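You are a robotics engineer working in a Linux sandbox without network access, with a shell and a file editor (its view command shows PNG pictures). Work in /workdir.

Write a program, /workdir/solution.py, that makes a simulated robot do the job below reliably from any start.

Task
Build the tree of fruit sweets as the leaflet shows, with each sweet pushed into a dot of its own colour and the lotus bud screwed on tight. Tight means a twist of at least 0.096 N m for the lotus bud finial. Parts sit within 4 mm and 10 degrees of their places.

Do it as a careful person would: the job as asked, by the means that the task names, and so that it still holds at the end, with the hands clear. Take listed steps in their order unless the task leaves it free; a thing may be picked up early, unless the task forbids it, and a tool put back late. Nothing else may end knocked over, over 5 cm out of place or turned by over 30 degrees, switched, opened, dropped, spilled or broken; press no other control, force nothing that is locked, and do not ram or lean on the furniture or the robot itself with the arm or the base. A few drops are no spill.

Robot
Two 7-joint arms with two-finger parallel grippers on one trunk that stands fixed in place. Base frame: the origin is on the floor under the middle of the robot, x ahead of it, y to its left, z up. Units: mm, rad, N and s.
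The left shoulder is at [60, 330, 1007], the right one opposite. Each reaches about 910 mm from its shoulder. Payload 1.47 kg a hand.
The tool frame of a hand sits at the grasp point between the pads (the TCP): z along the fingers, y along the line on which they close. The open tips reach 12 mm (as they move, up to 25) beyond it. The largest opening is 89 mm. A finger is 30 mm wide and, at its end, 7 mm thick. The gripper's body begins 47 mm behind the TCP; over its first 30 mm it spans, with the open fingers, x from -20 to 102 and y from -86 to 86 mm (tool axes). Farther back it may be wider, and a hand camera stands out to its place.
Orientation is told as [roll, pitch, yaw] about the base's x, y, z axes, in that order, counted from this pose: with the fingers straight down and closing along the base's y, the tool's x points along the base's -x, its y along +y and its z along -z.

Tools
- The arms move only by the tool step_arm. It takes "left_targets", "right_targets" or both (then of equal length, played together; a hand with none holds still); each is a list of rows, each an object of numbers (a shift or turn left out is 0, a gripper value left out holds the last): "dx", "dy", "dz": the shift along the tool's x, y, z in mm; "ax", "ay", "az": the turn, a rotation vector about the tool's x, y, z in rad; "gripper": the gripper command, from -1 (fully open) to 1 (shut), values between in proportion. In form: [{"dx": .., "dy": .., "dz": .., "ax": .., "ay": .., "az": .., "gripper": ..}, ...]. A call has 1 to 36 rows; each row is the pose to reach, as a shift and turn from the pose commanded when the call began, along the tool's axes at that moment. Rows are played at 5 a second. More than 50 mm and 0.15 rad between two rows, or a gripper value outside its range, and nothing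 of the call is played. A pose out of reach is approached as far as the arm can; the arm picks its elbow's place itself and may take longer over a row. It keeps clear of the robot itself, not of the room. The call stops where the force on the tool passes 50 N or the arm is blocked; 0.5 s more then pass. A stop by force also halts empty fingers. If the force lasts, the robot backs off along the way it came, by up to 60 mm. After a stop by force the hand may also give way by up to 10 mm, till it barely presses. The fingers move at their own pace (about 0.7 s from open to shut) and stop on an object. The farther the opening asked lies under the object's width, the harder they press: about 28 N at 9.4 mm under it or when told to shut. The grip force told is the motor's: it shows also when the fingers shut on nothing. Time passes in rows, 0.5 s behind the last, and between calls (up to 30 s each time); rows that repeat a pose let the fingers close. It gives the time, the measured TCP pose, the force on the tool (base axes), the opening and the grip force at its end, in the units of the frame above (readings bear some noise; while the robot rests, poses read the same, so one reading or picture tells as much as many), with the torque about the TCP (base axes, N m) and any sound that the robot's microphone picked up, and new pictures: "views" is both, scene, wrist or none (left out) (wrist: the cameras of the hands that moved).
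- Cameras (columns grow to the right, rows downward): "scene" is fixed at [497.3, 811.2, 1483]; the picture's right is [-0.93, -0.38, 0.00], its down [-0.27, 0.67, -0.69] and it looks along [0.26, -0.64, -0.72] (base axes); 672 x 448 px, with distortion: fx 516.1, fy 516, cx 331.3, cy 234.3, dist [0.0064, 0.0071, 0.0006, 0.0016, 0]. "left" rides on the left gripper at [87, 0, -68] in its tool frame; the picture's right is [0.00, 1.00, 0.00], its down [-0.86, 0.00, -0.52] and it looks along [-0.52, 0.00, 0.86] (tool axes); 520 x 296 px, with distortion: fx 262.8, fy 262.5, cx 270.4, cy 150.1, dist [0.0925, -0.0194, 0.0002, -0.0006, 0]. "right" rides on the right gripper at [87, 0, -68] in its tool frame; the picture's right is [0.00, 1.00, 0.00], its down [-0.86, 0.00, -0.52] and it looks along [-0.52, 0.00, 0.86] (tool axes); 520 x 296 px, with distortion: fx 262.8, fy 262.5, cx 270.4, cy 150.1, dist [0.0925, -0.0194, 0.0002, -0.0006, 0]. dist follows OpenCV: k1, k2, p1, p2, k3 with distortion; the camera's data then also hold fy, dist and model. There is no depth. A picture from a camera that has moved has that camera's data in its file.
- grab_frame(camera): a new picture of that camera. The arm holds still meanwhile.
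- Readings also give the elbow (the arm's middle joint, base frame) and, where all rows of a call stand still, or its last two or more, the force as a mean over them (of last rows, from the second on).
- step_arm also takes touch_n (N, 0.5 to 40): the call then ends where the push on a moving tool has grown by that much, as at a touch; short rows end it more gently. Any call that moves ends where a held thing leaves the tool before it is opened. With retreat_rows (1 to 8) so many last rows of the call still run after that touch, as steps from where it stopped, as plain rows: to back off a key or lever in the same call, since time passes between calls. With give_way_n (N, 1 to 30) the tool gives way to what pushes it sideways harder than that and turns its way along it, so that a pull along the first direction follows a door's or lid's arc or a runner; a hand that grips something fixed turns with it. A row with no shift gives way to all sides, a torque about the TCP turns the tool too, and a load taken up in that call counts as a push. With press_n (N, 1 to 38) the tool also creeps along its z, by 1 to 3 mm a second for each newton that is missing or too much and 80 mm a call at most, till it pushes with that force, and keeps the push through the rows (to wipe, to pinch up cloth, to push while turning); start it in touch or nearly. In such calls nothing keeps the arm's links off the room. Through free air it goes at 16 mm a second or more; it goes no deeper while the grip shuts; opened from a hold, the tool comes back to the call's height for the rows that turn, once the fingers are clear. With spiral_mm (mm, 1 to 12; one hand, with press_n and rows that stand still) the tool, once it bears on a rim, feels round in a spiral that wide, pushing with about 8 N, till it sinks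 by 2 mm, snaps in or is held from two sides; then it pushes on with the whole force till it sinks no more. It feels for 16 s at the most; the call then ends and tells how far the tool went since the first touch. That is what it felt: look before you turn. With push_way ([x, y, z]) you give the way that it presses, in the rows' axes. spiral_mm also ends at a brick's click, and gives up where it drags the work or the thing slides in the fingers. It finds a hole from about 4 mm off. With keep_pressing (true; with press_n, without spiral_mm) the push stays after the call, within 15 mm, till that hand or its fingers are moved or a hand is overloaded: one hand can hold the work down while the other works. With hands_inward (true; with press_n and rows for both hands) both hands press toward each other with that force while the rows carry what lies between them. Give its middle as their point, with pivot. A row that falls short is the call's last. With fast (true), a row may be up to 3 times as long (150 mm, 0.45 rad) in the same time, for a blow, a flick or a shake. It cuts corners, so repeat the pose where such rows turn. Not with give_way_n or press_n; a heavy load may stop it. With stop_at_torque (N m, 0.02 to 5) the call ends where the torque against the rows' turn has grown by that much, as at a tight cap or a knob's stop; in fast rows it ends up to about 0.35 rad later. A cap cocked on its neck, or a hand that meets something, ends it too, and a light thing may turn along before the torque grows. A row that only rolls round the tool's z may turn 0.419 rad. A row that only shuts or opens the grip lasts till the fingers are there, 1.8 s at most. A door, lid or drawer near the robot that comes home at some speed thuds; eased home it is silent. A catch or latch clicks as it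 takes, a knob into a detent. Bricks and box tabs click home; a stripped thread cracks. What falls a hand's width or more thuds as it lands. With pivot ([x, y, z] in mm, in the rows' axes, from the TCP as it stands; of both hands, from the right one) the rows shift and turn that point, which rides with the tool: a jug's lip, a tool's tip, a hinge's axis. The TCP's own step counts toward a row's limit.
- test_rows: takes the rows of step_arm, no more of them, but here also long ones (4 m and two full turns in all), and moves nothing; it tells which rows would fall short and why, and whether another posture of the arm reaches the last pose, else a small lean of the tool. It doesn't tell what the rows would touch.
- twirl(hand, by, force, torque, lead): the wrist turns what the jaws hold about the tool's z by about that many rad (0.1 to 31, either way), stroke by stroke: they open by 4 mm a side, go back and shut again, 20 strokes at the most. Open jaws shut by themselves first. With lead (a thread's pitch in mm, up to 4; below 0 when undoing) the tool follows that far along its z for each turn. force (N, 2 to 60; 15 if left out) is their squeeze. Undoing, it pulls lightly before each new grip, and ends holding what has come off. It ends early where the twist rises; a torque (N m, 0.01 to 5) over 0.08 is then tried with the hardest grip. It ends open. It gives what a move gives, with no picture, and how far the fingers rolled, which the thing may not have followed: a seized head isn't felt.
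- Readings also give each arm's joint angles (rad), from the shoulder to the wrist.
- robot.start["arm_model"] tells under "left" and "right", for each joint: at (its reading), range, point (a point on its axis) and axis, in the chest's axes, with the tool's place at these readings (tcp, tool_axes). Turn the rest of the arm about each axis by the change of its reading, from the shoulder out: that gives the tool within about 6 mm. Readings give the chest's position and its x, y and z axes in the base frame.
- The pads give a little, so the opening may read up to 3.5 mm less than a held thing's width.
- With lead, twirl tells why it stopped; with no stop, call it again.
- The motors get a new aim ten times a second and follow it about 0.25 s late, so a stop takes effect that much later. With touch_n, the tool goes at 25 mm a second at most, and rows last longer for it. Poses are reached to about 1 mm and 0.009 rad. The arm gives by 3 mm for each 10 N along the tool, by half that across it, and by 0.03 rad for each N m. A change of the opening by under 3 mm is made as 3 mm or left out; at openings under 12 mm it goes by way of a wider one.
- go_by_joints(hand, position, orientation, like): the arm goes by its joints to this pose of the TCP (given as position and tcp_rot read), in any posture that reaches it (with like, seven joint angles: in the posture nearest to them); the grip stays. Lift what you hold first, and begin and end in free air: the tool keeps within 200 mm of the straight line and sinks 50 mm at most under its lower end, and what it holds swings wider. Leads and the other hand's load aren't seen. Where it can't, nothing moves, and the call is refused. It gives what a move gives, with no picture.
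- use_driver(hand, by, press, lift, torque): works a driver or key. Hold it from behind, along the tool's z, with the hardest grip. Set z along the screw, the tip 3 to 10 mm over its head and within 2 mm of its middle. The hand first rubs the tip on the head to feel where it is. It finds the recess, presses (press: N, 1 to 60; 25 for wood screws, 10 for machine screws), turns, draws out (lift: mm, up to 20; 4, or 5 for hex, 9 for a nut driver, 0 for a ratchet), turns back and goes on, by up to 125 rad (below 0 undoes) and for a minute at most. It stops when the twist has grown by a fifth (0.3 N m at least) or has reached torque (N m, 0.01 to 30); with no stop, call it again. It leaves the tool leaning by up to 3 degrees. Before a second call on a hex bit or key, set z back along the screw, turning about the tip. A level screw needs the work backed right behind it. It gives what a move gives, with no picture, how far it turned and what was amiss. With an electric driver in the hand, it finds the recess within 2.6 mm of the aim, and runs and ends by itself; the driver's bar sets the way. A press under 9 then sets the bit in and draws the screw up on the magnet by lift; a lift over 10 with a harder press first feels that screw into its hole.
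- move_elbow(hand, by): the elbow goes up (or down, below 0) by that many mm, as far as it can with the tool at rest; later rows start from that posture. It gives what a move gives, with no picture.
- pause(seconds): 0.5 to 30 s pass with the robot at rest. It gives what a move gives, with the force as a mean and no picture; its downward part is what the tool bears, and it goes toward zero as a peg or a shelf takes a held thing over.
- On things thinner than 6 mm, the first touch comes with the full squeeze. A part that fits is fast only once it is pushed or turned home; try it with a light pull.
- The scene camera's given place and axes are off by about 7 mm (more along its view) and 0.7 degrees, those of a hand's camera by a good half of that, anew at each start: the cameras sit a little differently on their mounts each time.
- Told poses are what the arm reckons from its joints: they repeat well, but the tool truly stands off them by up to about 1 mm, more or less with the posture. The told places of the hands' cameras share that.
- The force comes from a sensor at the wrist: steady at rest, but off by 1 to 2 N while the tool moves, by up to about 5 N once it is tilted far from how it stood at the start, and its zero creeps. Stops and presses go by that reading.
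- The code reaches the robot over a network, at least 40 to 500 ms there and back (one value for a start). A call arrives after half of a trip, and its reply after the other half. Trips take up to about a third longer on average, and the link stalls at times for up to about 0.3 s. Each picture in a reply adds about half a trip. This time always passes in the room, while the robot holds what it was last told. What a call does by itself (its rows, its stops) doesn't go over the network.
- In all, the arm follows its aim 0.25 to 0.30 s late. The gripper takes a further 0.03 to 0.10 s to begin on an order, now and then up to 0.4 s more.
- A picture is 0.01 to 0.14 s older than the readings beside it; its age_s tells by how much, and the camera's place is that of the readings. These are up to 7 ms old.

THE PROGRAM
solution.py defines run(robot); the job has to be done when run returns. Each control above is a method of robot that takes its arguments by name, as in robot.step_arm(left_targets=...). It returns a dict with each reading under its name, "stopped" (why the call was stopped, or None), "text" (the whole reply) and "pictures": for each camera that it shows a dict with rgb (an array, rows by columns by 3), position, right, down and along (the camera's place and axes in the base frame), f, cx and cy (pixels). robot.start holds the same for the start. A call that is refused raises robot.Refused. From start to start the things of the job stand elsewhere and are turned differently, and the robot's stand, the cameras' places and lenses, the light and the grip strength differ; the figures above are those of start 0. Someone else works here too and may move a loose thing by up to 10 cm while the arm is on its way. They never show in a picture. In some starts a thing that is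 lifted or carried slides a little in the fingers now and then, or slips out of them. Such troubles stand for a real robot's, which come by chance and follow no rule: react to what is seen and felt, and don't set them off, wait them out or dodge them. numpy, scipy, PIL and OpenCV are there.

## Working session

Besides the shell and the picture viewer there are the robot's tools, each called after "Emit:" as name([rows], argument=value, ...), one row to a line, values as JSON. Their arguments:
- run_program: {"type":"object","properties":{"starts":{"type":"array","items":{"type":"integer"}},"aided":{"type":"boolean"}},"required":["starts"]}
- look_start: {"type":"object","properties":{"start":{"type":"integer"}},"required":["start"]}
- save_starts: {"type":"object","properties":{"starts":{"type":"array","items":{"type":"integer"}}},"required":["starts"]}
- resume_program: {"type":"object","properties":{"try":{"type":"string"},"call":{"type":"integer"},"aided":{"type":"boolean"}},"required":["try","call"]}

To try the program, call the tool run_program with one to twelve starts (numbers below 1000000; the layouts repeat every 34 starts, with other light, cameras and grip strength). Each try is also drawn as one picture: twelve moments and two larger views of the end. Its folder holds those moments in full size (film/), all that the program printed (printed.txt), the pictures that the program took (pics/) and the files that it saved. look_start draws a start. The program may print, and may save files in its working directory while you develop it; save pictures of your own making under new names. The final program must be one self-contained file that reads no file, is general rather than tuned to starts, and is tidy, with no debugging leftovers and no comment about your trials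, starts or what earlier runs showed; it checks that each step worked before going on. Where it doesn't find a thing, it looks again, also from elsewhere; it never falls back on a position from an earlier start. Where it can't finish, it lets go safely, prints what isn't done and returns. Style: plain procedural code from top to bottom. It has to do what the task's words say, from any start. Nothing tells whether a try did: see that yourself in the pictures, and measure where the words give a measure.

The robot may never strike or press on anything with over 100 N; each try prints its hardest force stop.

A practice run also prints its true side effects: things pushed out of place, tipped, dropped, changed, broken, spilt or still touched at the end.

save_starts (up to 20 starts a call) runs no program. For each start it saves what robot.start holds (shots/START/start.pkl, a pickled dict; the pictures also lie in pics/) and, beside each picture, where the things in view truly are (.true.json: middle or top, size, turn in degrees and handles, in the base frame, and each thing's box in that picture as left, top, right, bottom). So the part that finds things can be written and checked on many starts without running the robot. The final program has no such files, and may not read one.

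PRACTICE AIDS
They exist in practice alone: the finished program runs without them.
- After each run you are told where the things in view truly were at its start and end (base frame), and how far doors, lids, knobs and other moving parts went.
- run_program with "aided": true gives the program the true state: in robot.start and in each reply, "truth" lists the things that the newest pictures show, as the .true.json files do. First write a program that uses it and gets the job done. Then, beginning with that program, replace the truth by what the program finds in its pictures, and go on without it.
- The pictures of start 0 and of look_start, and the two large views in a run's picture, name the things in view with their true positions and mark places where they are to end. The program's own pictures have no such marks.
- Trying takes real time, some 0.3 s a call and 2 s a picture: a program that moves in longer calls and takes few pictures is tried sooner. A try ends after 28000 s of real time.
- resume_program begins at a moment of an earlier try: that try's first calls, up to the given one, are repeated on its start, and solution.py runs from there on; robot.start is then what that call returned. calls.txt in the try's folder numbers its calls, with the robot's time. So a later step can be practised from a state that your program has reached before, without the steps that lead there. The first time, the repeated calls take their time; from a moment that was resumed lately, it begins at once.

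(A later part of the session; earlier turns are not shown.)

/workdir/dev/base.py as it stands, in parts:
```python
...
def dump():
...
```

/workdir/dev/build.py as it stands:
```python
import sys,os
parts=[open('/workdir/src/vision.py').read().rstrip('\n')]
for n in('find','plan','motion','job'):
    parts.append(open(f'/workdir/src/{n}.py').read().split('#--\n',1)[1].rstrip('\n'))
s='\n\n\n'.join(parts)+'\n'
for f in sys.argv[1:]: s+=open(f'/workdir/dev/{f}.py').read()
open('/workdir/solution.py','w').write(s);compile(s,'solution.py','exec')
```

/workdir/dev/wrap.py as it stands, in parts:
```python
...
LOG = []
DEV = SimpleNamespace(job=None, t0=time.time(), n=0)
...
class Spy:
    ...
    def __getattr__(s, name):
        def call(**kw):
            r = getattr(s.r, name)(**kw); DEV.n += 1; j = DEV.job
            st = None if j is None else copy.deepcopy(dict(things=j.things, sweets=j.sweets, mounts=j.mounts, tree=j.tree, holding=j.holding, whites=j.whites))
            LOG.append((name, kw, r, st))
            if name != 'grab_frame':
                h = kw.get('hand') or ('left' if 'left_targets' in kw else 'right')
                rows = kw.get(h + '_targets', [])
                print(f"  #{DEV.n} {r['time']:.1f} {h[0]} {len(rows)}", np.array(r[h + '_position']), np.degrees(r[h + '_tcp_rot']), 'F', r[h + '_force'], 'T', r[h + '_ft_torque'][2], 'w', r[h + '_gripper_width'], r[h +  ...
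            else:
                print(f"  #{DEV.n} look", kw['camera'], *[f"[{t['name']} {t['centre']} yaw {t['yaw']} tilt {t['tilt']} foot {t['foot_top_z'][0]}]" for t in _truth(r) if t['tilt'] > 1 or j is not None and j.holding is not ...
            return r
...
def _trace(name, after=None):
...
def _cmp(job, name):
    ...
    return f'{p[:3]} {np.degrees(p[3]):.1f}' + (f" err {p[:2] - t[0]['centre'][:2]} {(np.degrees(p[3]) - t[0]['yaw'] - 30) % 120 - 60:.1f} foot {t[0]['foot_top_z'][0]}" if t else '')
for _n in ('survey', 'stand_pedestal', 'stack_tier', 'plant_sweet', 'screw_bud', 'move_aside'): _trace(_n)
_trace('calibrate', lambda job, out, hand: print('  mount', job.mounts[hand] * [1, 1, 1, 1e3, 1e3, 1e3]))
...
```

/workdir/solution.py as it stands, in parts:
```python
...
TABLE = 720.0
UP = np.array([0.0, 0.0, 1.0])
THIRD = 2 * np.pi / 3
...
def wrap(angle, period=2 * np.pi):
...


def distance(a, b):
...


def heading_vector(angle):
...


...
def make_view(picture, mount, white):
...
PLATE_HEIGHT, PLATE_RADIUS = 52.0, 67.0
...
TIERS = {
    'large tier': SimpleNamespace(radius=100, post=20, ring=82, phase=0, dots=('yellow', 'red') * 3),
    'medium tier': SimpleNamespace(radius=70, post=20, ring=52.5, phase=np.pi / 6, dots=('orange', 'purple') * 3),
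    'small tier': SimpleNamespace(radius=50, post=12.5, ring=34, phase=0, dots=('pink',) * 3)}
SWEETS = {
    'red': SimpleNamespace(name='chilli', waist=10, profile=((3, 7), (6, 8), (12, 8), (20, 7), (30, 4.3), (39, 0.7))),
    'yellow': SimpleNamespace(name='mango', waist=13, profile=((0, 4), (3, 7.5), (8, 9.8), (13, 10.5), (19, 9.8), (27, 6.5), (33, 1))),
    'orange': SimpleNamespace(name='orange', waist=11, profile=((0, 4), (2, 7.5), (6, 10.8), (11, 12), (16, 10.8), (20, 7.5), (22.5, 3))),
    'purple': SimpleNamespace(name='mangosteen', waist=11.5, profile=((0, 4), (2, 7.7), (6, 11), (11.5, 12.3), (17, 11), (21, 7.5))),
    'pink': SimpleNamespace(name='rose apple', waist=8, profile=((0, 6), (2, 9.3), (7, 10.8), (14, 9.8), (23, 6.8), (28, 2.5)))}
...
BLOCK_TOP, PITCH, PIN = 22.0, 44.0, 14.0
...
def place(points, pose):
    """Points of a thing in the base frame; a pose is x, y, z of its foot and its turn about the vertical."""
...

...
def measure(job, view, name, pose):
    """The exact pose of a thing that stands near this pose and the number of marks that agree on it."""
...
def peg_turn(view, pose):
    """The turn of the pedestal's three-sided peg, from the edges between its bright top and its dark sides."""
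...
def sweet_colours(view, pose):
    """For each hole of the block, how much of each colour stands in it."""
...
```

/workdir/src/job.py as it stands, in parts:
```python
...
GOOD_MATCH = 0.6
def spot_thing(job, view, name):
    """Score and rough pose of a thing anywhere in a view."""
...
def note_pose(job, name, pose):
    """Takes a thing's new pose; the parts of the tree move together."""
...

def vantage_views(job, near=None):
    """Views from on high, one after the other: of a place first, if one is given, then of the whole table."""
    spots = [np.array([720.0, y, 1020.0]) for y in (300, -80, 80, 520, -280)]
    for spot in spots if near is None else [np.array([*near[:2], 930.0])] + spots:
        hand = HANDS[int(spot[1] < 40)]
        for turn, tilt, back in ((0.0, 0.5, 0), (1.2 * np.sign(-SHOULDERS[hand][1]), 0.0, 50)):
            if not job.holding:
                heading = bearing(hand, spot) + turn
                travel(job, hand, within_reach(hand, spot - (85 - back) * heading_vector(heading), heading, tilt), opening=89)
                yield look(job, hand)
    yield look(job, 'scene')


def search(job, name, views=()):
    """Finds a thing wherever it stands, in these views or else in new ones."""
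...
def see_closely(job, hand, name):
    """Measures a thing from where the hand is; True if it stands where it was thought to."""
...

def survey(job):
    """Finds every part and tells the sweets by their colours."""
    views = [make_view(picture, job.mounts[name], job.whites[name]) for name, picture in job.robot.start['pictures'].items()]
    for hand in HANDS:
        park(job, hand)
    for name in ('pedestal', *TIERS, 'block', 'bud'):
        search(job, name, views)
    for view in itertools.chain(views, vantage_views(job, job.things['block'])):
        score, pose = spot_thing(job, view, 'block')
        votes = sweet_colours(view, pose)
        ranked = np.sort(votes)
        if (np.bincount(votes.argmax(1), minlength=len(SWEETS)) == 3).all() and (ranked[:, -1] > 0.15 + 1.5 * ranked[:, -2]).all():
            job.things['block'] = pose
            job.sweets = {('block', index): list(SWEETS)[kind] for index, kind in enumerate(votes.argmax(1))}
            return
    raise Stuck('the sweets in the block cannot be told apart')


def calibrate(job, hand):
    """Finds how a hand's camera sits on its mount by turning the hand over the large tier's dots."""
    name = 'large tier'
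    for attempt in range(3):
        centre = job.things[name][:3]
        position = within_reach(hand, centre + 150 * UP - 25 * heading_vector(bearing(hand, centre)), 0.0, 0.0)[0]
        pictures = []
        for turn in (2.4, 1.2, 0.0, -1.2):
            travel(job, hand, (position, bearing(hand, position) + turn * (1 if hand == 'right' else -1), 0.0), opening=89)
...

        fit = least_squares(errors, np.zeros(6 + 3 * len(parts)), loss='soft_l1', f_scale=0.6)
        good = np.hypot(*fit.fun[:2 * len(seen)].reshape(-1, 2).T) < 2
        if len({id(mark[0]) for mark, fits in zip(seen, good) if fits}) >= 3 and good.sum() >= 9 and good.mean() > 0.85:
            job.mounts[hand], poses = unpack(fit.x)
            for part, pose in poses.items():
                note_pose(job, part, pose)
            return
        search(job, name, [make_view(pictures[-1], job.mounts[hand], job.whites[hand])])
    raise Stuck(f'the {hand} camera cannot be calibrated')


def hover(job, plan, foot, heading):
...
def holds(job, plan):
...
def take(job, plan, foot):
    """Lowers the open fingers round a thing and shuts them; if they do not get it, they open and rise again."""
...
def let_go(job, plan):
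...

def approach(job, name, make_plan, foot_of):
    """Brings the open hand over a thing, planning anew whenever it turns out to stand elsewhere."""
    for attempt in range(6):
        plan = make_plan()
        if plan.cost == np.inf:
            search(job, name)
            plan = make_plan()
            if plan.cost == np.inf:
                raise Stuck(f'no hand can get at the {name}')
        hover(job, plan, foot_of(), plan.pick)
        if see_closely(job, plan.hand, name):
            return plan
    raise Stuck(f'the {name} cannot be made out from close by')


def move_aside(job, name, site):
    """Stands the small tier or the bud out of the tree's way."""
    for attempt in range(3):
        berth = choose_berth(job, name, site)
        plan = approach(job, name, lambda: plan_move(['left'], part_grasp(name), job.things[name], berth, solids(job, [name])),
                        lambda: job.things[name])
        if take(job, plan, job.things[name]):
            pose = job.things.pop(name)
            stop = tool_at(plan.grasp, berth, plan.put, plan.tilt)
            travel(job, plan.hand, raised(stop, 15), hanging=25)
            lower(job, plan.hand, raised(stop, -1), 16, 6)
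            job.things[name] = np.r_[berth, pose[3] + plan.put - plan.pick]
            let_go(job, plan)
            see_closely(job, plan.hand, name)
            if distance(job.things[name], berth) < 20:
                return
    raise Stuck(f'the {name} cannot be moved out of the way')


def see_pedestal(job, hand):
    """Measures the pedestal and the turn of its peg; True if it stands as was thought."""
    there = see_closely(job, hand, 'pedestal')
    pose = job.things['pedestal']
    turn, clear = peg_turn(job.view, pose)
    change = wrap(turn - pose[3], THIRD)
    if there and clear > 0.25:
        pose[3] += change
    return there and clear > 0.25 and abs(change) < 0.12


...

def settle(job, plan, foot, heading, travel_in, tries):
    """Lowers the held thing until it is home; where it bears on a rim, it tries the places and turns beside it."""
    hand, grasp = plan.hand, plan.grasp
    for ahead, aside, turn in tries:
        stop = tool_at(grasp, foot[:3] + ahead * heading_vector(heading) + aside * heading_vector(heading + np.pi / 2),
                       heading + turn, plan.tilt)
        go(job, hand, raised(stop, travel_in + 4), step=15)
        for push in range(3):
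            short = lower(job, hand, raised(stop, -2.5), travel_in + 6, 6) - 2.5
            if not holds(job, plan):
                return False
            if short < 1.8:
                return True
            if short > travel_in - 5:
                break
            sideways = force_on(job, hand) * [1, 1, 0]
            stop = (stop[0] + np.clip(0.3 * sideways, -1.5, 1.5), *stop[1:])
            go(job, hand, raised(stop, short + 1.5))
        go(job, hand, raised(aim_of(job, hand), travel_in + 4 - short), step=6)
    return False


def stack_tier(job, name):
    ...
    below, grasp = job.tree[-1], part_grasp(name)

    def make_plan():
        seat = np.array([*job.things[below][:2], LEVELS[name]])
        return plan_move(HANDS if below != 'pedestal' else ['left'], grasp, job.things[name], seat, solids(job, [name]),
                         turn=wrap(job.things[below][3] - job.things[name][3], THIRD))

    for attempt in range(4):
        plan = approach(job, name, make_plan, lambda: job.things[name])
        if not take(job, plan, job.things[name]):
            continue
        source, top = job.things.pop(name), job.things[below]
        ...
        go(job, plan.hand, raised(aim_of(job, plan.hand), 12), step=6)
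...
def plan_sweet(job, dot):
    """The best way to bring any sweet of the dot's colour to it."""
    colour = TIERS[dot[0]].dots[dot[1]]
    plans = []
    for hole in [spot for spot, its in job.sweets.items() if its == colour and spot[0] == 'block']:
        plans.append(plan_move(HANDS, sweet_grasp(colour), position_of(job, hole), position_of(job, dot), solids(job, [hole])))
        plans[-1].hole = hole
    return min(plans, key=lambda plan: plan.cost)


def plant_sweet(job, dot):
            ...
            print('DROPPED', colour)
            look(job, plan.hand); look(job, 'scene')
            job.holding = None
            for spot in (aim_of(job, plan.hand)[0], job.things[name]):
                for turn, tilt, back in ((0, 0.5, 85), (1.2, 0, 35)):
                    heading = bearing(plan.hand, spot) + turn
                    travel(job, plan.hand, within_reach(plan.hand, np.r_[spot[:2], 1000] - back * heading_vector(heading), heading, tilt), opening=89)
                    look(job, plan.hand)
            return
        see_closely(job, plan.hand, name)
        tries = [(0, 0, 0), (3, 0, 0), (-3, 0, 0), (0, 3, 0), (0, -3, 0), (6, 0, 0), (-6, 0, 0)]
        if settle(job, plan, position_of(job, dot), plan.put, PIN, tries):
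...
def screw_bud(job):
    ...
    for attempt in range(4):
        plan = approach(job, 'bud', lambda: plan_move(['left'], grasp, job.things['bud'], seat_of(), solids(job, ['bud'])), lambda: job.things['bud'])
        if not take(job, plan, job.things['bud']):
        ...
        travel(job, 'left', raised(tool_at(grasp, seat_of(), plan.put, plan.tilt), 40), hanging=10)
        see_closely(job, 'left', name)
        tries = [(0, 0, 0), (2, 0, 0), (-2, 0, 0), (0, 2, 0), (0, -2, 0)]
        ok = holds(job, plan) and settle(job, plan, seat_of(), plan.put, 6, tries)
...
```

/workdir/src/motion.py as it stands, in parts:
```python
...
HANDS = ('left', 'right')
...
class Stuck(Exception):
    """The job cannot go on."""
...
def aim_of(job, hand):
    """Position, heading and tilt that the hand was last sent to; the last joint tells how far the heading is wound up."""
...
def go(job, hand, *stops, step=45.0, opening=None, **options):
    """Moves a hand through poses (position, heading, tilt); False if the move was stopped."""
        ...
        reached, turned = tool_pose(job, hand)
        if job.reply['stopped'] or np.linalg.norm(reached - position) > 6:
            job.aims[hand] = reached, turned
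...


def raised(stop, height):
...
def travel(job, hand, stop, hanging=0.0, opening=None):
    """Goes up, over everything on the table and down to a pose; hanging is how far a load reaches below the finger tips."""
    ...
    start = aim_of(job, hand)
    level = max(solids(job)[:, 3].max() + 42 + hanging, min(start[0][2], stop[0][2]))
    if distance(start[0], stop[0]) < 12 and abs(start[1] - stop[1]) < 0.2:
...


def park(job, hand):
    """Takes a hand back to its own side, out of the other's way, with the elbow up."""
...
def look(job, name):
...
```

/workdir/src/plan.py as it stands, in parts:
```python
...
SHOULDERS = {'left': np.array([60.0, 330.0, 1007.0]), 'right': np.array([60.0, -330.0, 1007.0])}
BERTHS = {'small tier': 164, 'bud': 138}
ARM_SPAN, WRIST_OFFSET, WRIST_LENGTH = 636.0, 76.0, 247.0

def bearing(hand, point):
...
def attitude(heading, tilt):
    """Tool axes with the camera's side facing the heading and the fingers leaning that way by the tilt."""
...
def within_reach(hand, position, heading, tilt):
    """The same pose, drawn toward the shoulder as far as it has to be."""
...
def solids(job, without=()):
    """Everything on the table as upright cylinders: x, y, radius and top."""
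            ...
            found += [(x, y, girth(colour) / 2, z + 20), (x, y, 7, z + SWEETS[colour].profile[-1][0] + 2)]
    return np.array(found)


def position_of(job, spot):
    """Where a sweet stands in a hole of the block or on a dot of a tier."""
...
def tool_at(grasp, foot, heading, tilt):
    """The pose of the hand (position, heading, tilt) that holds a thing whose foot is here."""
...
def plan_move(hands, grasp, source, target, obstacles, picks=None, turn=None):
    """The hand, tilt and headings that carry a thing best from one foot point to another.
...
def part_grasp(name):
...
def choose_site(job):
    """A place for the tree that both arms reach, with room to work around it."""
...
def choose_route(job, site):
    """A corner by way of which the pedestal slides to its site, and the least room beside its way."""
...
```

```bash
cd /workdir; cat > dev/ed.py <<'E'
def sub(p,*pairs):
    s=open(p).read()
    for old,new in zip(pairs[::2],pairs[1::2]):
        assert s.count(old)==1,(p,old,s.count(old))
        s=s.replace(old,new)
    open(p,'w').write(s)
def swap(p,start,end,new):
    s=open(p).read(); a=s.index(start); b=s.index(end,a+1) if end else len(s)
    open(p,'w').write(s[:a]+new+s[b:])
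E
python - <<'E'
import sys; sys.path.insert(0,'dev')
from ed import *
sub('src/motion.py',"if job.reply['stopped'] or np.linalg.norm(reached - position) > 6:","if job.reply['stopped'] or 'out of reach' in job.reply['text']:")
swap('src/job.py','def vantage_views','def survey','''def view_of(job, hand, target, turn, tilt, span=300.0):
    """A view of a place from a hand that stands well above it, turned so far from the way in which its arm points."""
    heading = bearing(hand, target) + turn
    position = target[:3] - attitude(heading, tilt) @ (CAMERA_PLACE + span * CAMERA_AXIS)
    hanging = PIN + 10 if job.holding else 0
    position[2] = max(position[2], solids(job)[:, 3].max(initial=800) + 42 + hanging)
    travel(job, hand, within_reach(hand, position, heading, tilt), hanging, None if job.holding else 89)
    return look(job, hand)


def views_round(job, place):
    """New views, one after the other: of a place from several sides, then of the whole table."""
    hand = job.holding.hand if job.holding else HANDS[int(place[1] < 0)]
    inward = np.sign(-SHOULDERS[hand][1])
    for turn, tilt in ((0.0, 0.45), (-1.3 * inward, 0.1), (1.3 * inward, 0.1)):
        yield view_of(job, hand, place, turn, tilt)
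    yield look(job, 'scene')
    if not job.holding:
        for y in (450, 150, -150):
            yield view_of(job, HANDS[y < 0], np.array([700.0, y, TABLE]), 0.0, 0.5, 420)


def locate(job, name):
    """Finds a thing that is not seen where it was thought to be, and measures it."""
    for view in views_round(job, job.things[name]):
        if view.picture['rgb'].shape == job.robot.start['pictures']['scene']['rgb'].shape:
            score, pose = spot_thing(job, view, name)
            if score < GOOD_MATCH:
                continue
            note_pose(job, name, pose)
            view = next(views_round(job, pose))
        if measured_in(job, view, name):
            return
    raise Stuck(f'the {name} is nowhere to be seen')


def measured_in(job, view, name):
    """Takes a thing's exact pose from a view; False if it is not clearly seen there."""
    pose, clear = measure(job, view, name, job.things[name])
    if not clear:
        score, rough = spot_thing(job, view, name)
        if score > GOOD_MATCH:
            pose, clear = measure(job, view, name, rough)
    if clear:
        note_pose(job, name, pose)
    return clear


def unmoved(job, name, old):
    return distance(job.things[name], old) < 10 and abs(wrap(job.things[name][3] - old[3])) < 0.1


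''')
swap('src/job.py','def survey','def calibrate','''def survey(job):
    """Finds every part and tells the sweets by their colours."""
    views = [make_view(picture, job.mounts[name], job.whites[name]) for name, picture in job.robot.start['pictures'].items()]
    for hand in HANDS:
        park(job, hand)
    for name in ('pedestal', *TIERS, 'block', 'bud'):
        found, fresh = [(*spot_thing(job, view, name), view) for view in views], views_round(job, np.array([700.0, 200.0, TABLE]))
        while max(score for score, _, _ in found) < GOOD_MATCH:
            views.append(next(fresh, None))
            if views[-1] is None:
                raise Stuck(f'the {name} is nowhere to be seen')
            found.append((*spot_thing(job, views[-1], name), views[-1]))
        job.things[name] = max(found, key=lambda match: match[0] + 0.15 * (match[2].picture['rgb'].shape[0] < 400))[1]
    for view in itertools.chain(views, views_round(job, job.things['block'])):
        score, pose = spot_thing(job, view, 'block')
        votes = sweet_colours(view, pose)
        ranked = np.sort(votes)
        if (np.bincount(votes.argmax(1), minlength=len(SWEETS)) == 3).all() and (ranked[:, -1] > 0.12 + 1.3 * ranked[:, -2]).all():
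            job.things['block'] = pose
            job.sweets = {('block', index): list(SWEETS)[kind] for index, kind in enumerate(votes.argmax(1))}
            return
    raise Stuck('the sweets in the block cannot be told apart')


''')
sub('src/job.py',"        search(job, name, [make_view(pictures[-1], job.mounts[hand], job.whites[hand])])\n","        locate(job, name)\n")
swap('src/job.py','def approach','def move_aside','''def approach(job, name, make_plan):
    """Brings the open hand over a thing, planning anew whenever it turns out to stand elsewhere."""
    checked = False
    for attempt in range(6):
        plan, old = make_plan(), job.things[name].copy()
        if plan.cost < np.inf:
            hover(job, plan, plan.source(), plan.pick)
            job.view = look(job, plan.hand)
            seen = measured_in(job, job.view, name)
            if (seen or checked) and unmoved(job, name, old):
                return plan
            if seen:
                continue
        elif checked:
            break
        locate(job, name)
        checked = True
    raise Stuck(f'no hand can get at the {name}')


def plan_part(job, hands, name, target, **limits):
    plan = plan_move(hands, part_grasp(name), job.things[name], target, solids(job, [name]), **limits)
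    plan.source = lambda: job.things[name]
    return plan


''')
sub('src/job.py',"""approach(job, name, lambda: plan_move(['left'], part_grasp(name), job.things[name], berth, solids(job, [name])),
                        lambda: job.things[name])""","approach(job, name, lambda: plan_part(job, ['left'], name, berth))",
"""            see_closely(job, plan.hand, name)
            if distance(job.things[name], berth) < 20:""","""            if not measured_in(job, look(job, plan.hand), name):
                locate(job, name)
            if distance(job.things[name], berth) < 20:""")
swap('src/job.py','def see_pedestal','def settle','''def approach_peg(job, site):
    """Brings the open hand over the pedestal's peg, square to one of its sides."""
    def make_plan():
        return plan_part(job, ['left'], 'pedestal', site, picks=job.things['pedestal'][3] + np.pi / 6 + np.arange(-6, 7) * np.pi / 3)

    for attempt in range(4):
        plan = approach(job, 'pedestal', make_plan)
        pose = job.things['pedestal']
        turn, clear = peg_turn(job.view, pose)
        if clear < 0.25:
            turn, clear = peg_turn(view_of(job, 'left', pose + PLATE_HEIGHT * UP.take([0, 1, 2, 0]), attempt - 1.0, 0.3, 200), pose)
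        change = wrap(turn - pose[3], THIRD)
        pose[3] += change * (clear > 0.25)
        if clear > 0.25 and abs(change) < 0.12:
            plan.pick = pose[3] + np.pi / 6 + np.pi / 3 * round((plan.pick - pose[3] - np.pi / 6) * 3 / np.pi)
            hover(job, plan, pose, plan.pick)
            return plan
    raise Stuck("the pedestal's peg cannot be made out")


def stand_pedestal(job):
    """Step 1: the pedestal goes to where both arms can work on it."""
    for attempt in range(6):
        site = choose_site(job)
        for name, need in BERTHS.items():
            if distance(site, job.things[name]) < need - 6:
                move_aside(job, name, site)
        plan = approach_peg(job, site)
        pose, grasp = job.things['pedestal'], plan.grasp
        if distance(pose, site) < 14:
            job.tree = ['pedestal']
            return
        corner, _ = choose_route(job, site)
        if take(job, plan, pose):
            way = [tool_at(grasp, foot + 13 * UP, heading, plan.tilt)
                   for foot, heading in ((pose[:3], plan.pick), (corner, (plan.pick + plan.put) / 2), (site, plan.put))]
            go(job, 'left', way[0], step=4) and go(job, 'left', *way[1:], step=14)
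            position, heading, tilt = aim_of(job, 'left')
            foot = position - tool_at(grasp, np.zeros(3), heading, tilt)[0]
            job.things['pedestal'] = np.array([*foot[:2], TABLE, pose[3] + heading - plan.pick])
            if holds(job, plan):
                go(job, 'left', raised(tool_at(grasp, job.things['pedestal'], heading, tilt), -2), step=3)
            let_go(job, plan)
    raise Stuck('the pedestal does not get to its place')


''')
sub('src/job.py',"""plan_move(HANDS if below != 'pedestal' else ['left'], grasp, job.things[name], seat, solids(job, [name]),
""","""plan_part(job, HANDS if below != 'pedestal' else ['left'], name, seat,
""","approach(job, name, make_plan, lambda: job.things[name])","approach(job, name, make_plan)",
"""            if see_closely(job, plan.hand, name):
                return
""","""            if measured_in(job, look(job, plan.hand), name):
                return
""","""        plans[-1].hole = hole
    return min(plans, key=lambda plan: plan.cost)""","""        plans[-1].hole = hole
    plan = min(plans, key=lambda plan: plan.cost)
    plan.source = lambda: position_of(job, plan.hole)
    return plan""","""        plans = []
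        plan = approach(job, 'block', lambda: plans.append(plan_sweet(job, dot)) or plans[-1], lambda: position_of(job, plans[-1].hole))
""","""        plan = approach(job, 'block', lambda: plan_sweet(job, dot))
""","""            look(job, plan.hand); look(job, 'scene')
            job.holding = None
            for spot in (aim_of(job, plan.hand)[0], job.things[name]):
                for turn, tilt, back in ((0, 0.5, 85), (1.2, 0, 35)):
                    heading = bearing(plan.hand, spot) + turn
                    travel(job, plan.hand, within_reach(plan.hand, np.r_[spot[:2], 1000] - back * heading_vector(heading), heading, tilt), opening=89)
                    look(job, plan.hand)
            return
        see_closely(job, plan.hand, name)
""","""            look(job, plan.hand); look(job, 'scene')
            job.holding = None
            spot = np.r_[aim_of(job, plan.hand)[0][:2], TABLE]
            for turn, tilt in ((0, 0.45), (1.3, 0.1), (-1.3, 0.1)):
                view_of(job, plan.hand, spot, turn, tilt)
            return
        if not measured_in(job, look(job, plan.hand), name):
            locate(job, name)
            travel(job, plan.hand, raised(tool_at(plan.grasp, position_of(job, dot), plan.put, plan.tilt), plan.grasp.hover), hanging=PIN + 4)
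""","""approach(job, 'bud', lambda: plan_move(['left'], grasp, job.things['bud'], seat_of(), solids(job, ['bud'])), lambda: job.things['bud'])""",
"approach(job, 'bud', lambda: plan_part(job, ['left'], 'bud', seat_of()))",
"        see_closely(job, 'left', name)\n","        measured_in(job, look(job, 'left'), name)\n")
sub('src/plan.py',"ARM_SPAN, WRIST","CAMERA_PLACE, CAMERA_AXIS = np.array([87.0, 0.0, -68.0]), np.array([-0.52, 0.0, 0.86])\nARM_SPAN, WRIST","return np.array(found)\n\n\ndef position_of","return np.reshape(found, (-1, 4))\n\n\ndef position_of")
sub('src/motion.py',"solids(job)[:, 3].max() + 42","solids(job)[:, 3].max(initial=800) + 42")
swap('dev/wrap.py',"for _n in ('survey'",None,'''for _n in ('survey', 'stand_pedestal', 'stack_tier', 'plant_sweet', 'screw_bud', 'move_aside', 'approach_peg', 'recover', 'fetch_lying'):
    if _n in globals(): _trace(_n)
_trace('calibrate', lambda job, out, hand: print('  mount', job.mounts[hand] * [1, 1, 1, 1e3, 1e3, 1e3]))
_trace('measured_in', lambda job, out, view, name: print('  =', out, _cmp(job, name)))
_trace('locate', lambda job, out, name, *a: print('  located', name, job.things[name]))
_trace('settle', lambda job, out, plan, *a: print('  = settle', out, plan.hand, f'tilt {np.degrees(plan.tilt):.0f}'))
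_run = run
def run(robot):
    import sys, re
    out, sys.stdout = sys.stdout, open('dev.txt', 'w', buffering=1)
    try: _run(Spy(robot))
    except Exception: traceback.print_exc(file=sys.stdout)
    finally:
        print('real', round(time.time() - DEV.t0), 'calls', DEV.n); pickle.dump(LOG, open('log.pkl', 'wb'))
        sys.stdout = out
        print(*[l[:110] for l in open('dev.txt').read().split('\\n') if re.match('DROP|NOT|Not|real|Trace|\\\\w+Error|\\\\w*Refused|! ', l)][:12], sep='\\n')
''')
sub('dev/wrap.py',"r['stopped'] or '', *[l for l in r['text'].split('\\n') if l.startswith(('sound', 'heard', 'micro', 'note'))])","r['stopped'] or '', *[l for l in r['text'].split('\\n') if l.startswith(('sound', 'heard', 'micro', 'note')) or 'out of reach' in l])")
E
python dev/build.py wrap; grep -n "see_closely\|search(" solution.py; python -m pyflakes solution.py 2>/dev/null | head
```

```text
(no output)
```

```bash
cd /workdir; sed -i 's/pose + PLATE_HEIGHT \* UP.take(\[0, 1, 2, 0\])/pose[:3] + PLATE_HEIGHT * UP/' src/job.py; python dev/build.py wrap
```

```text
(no output)
```

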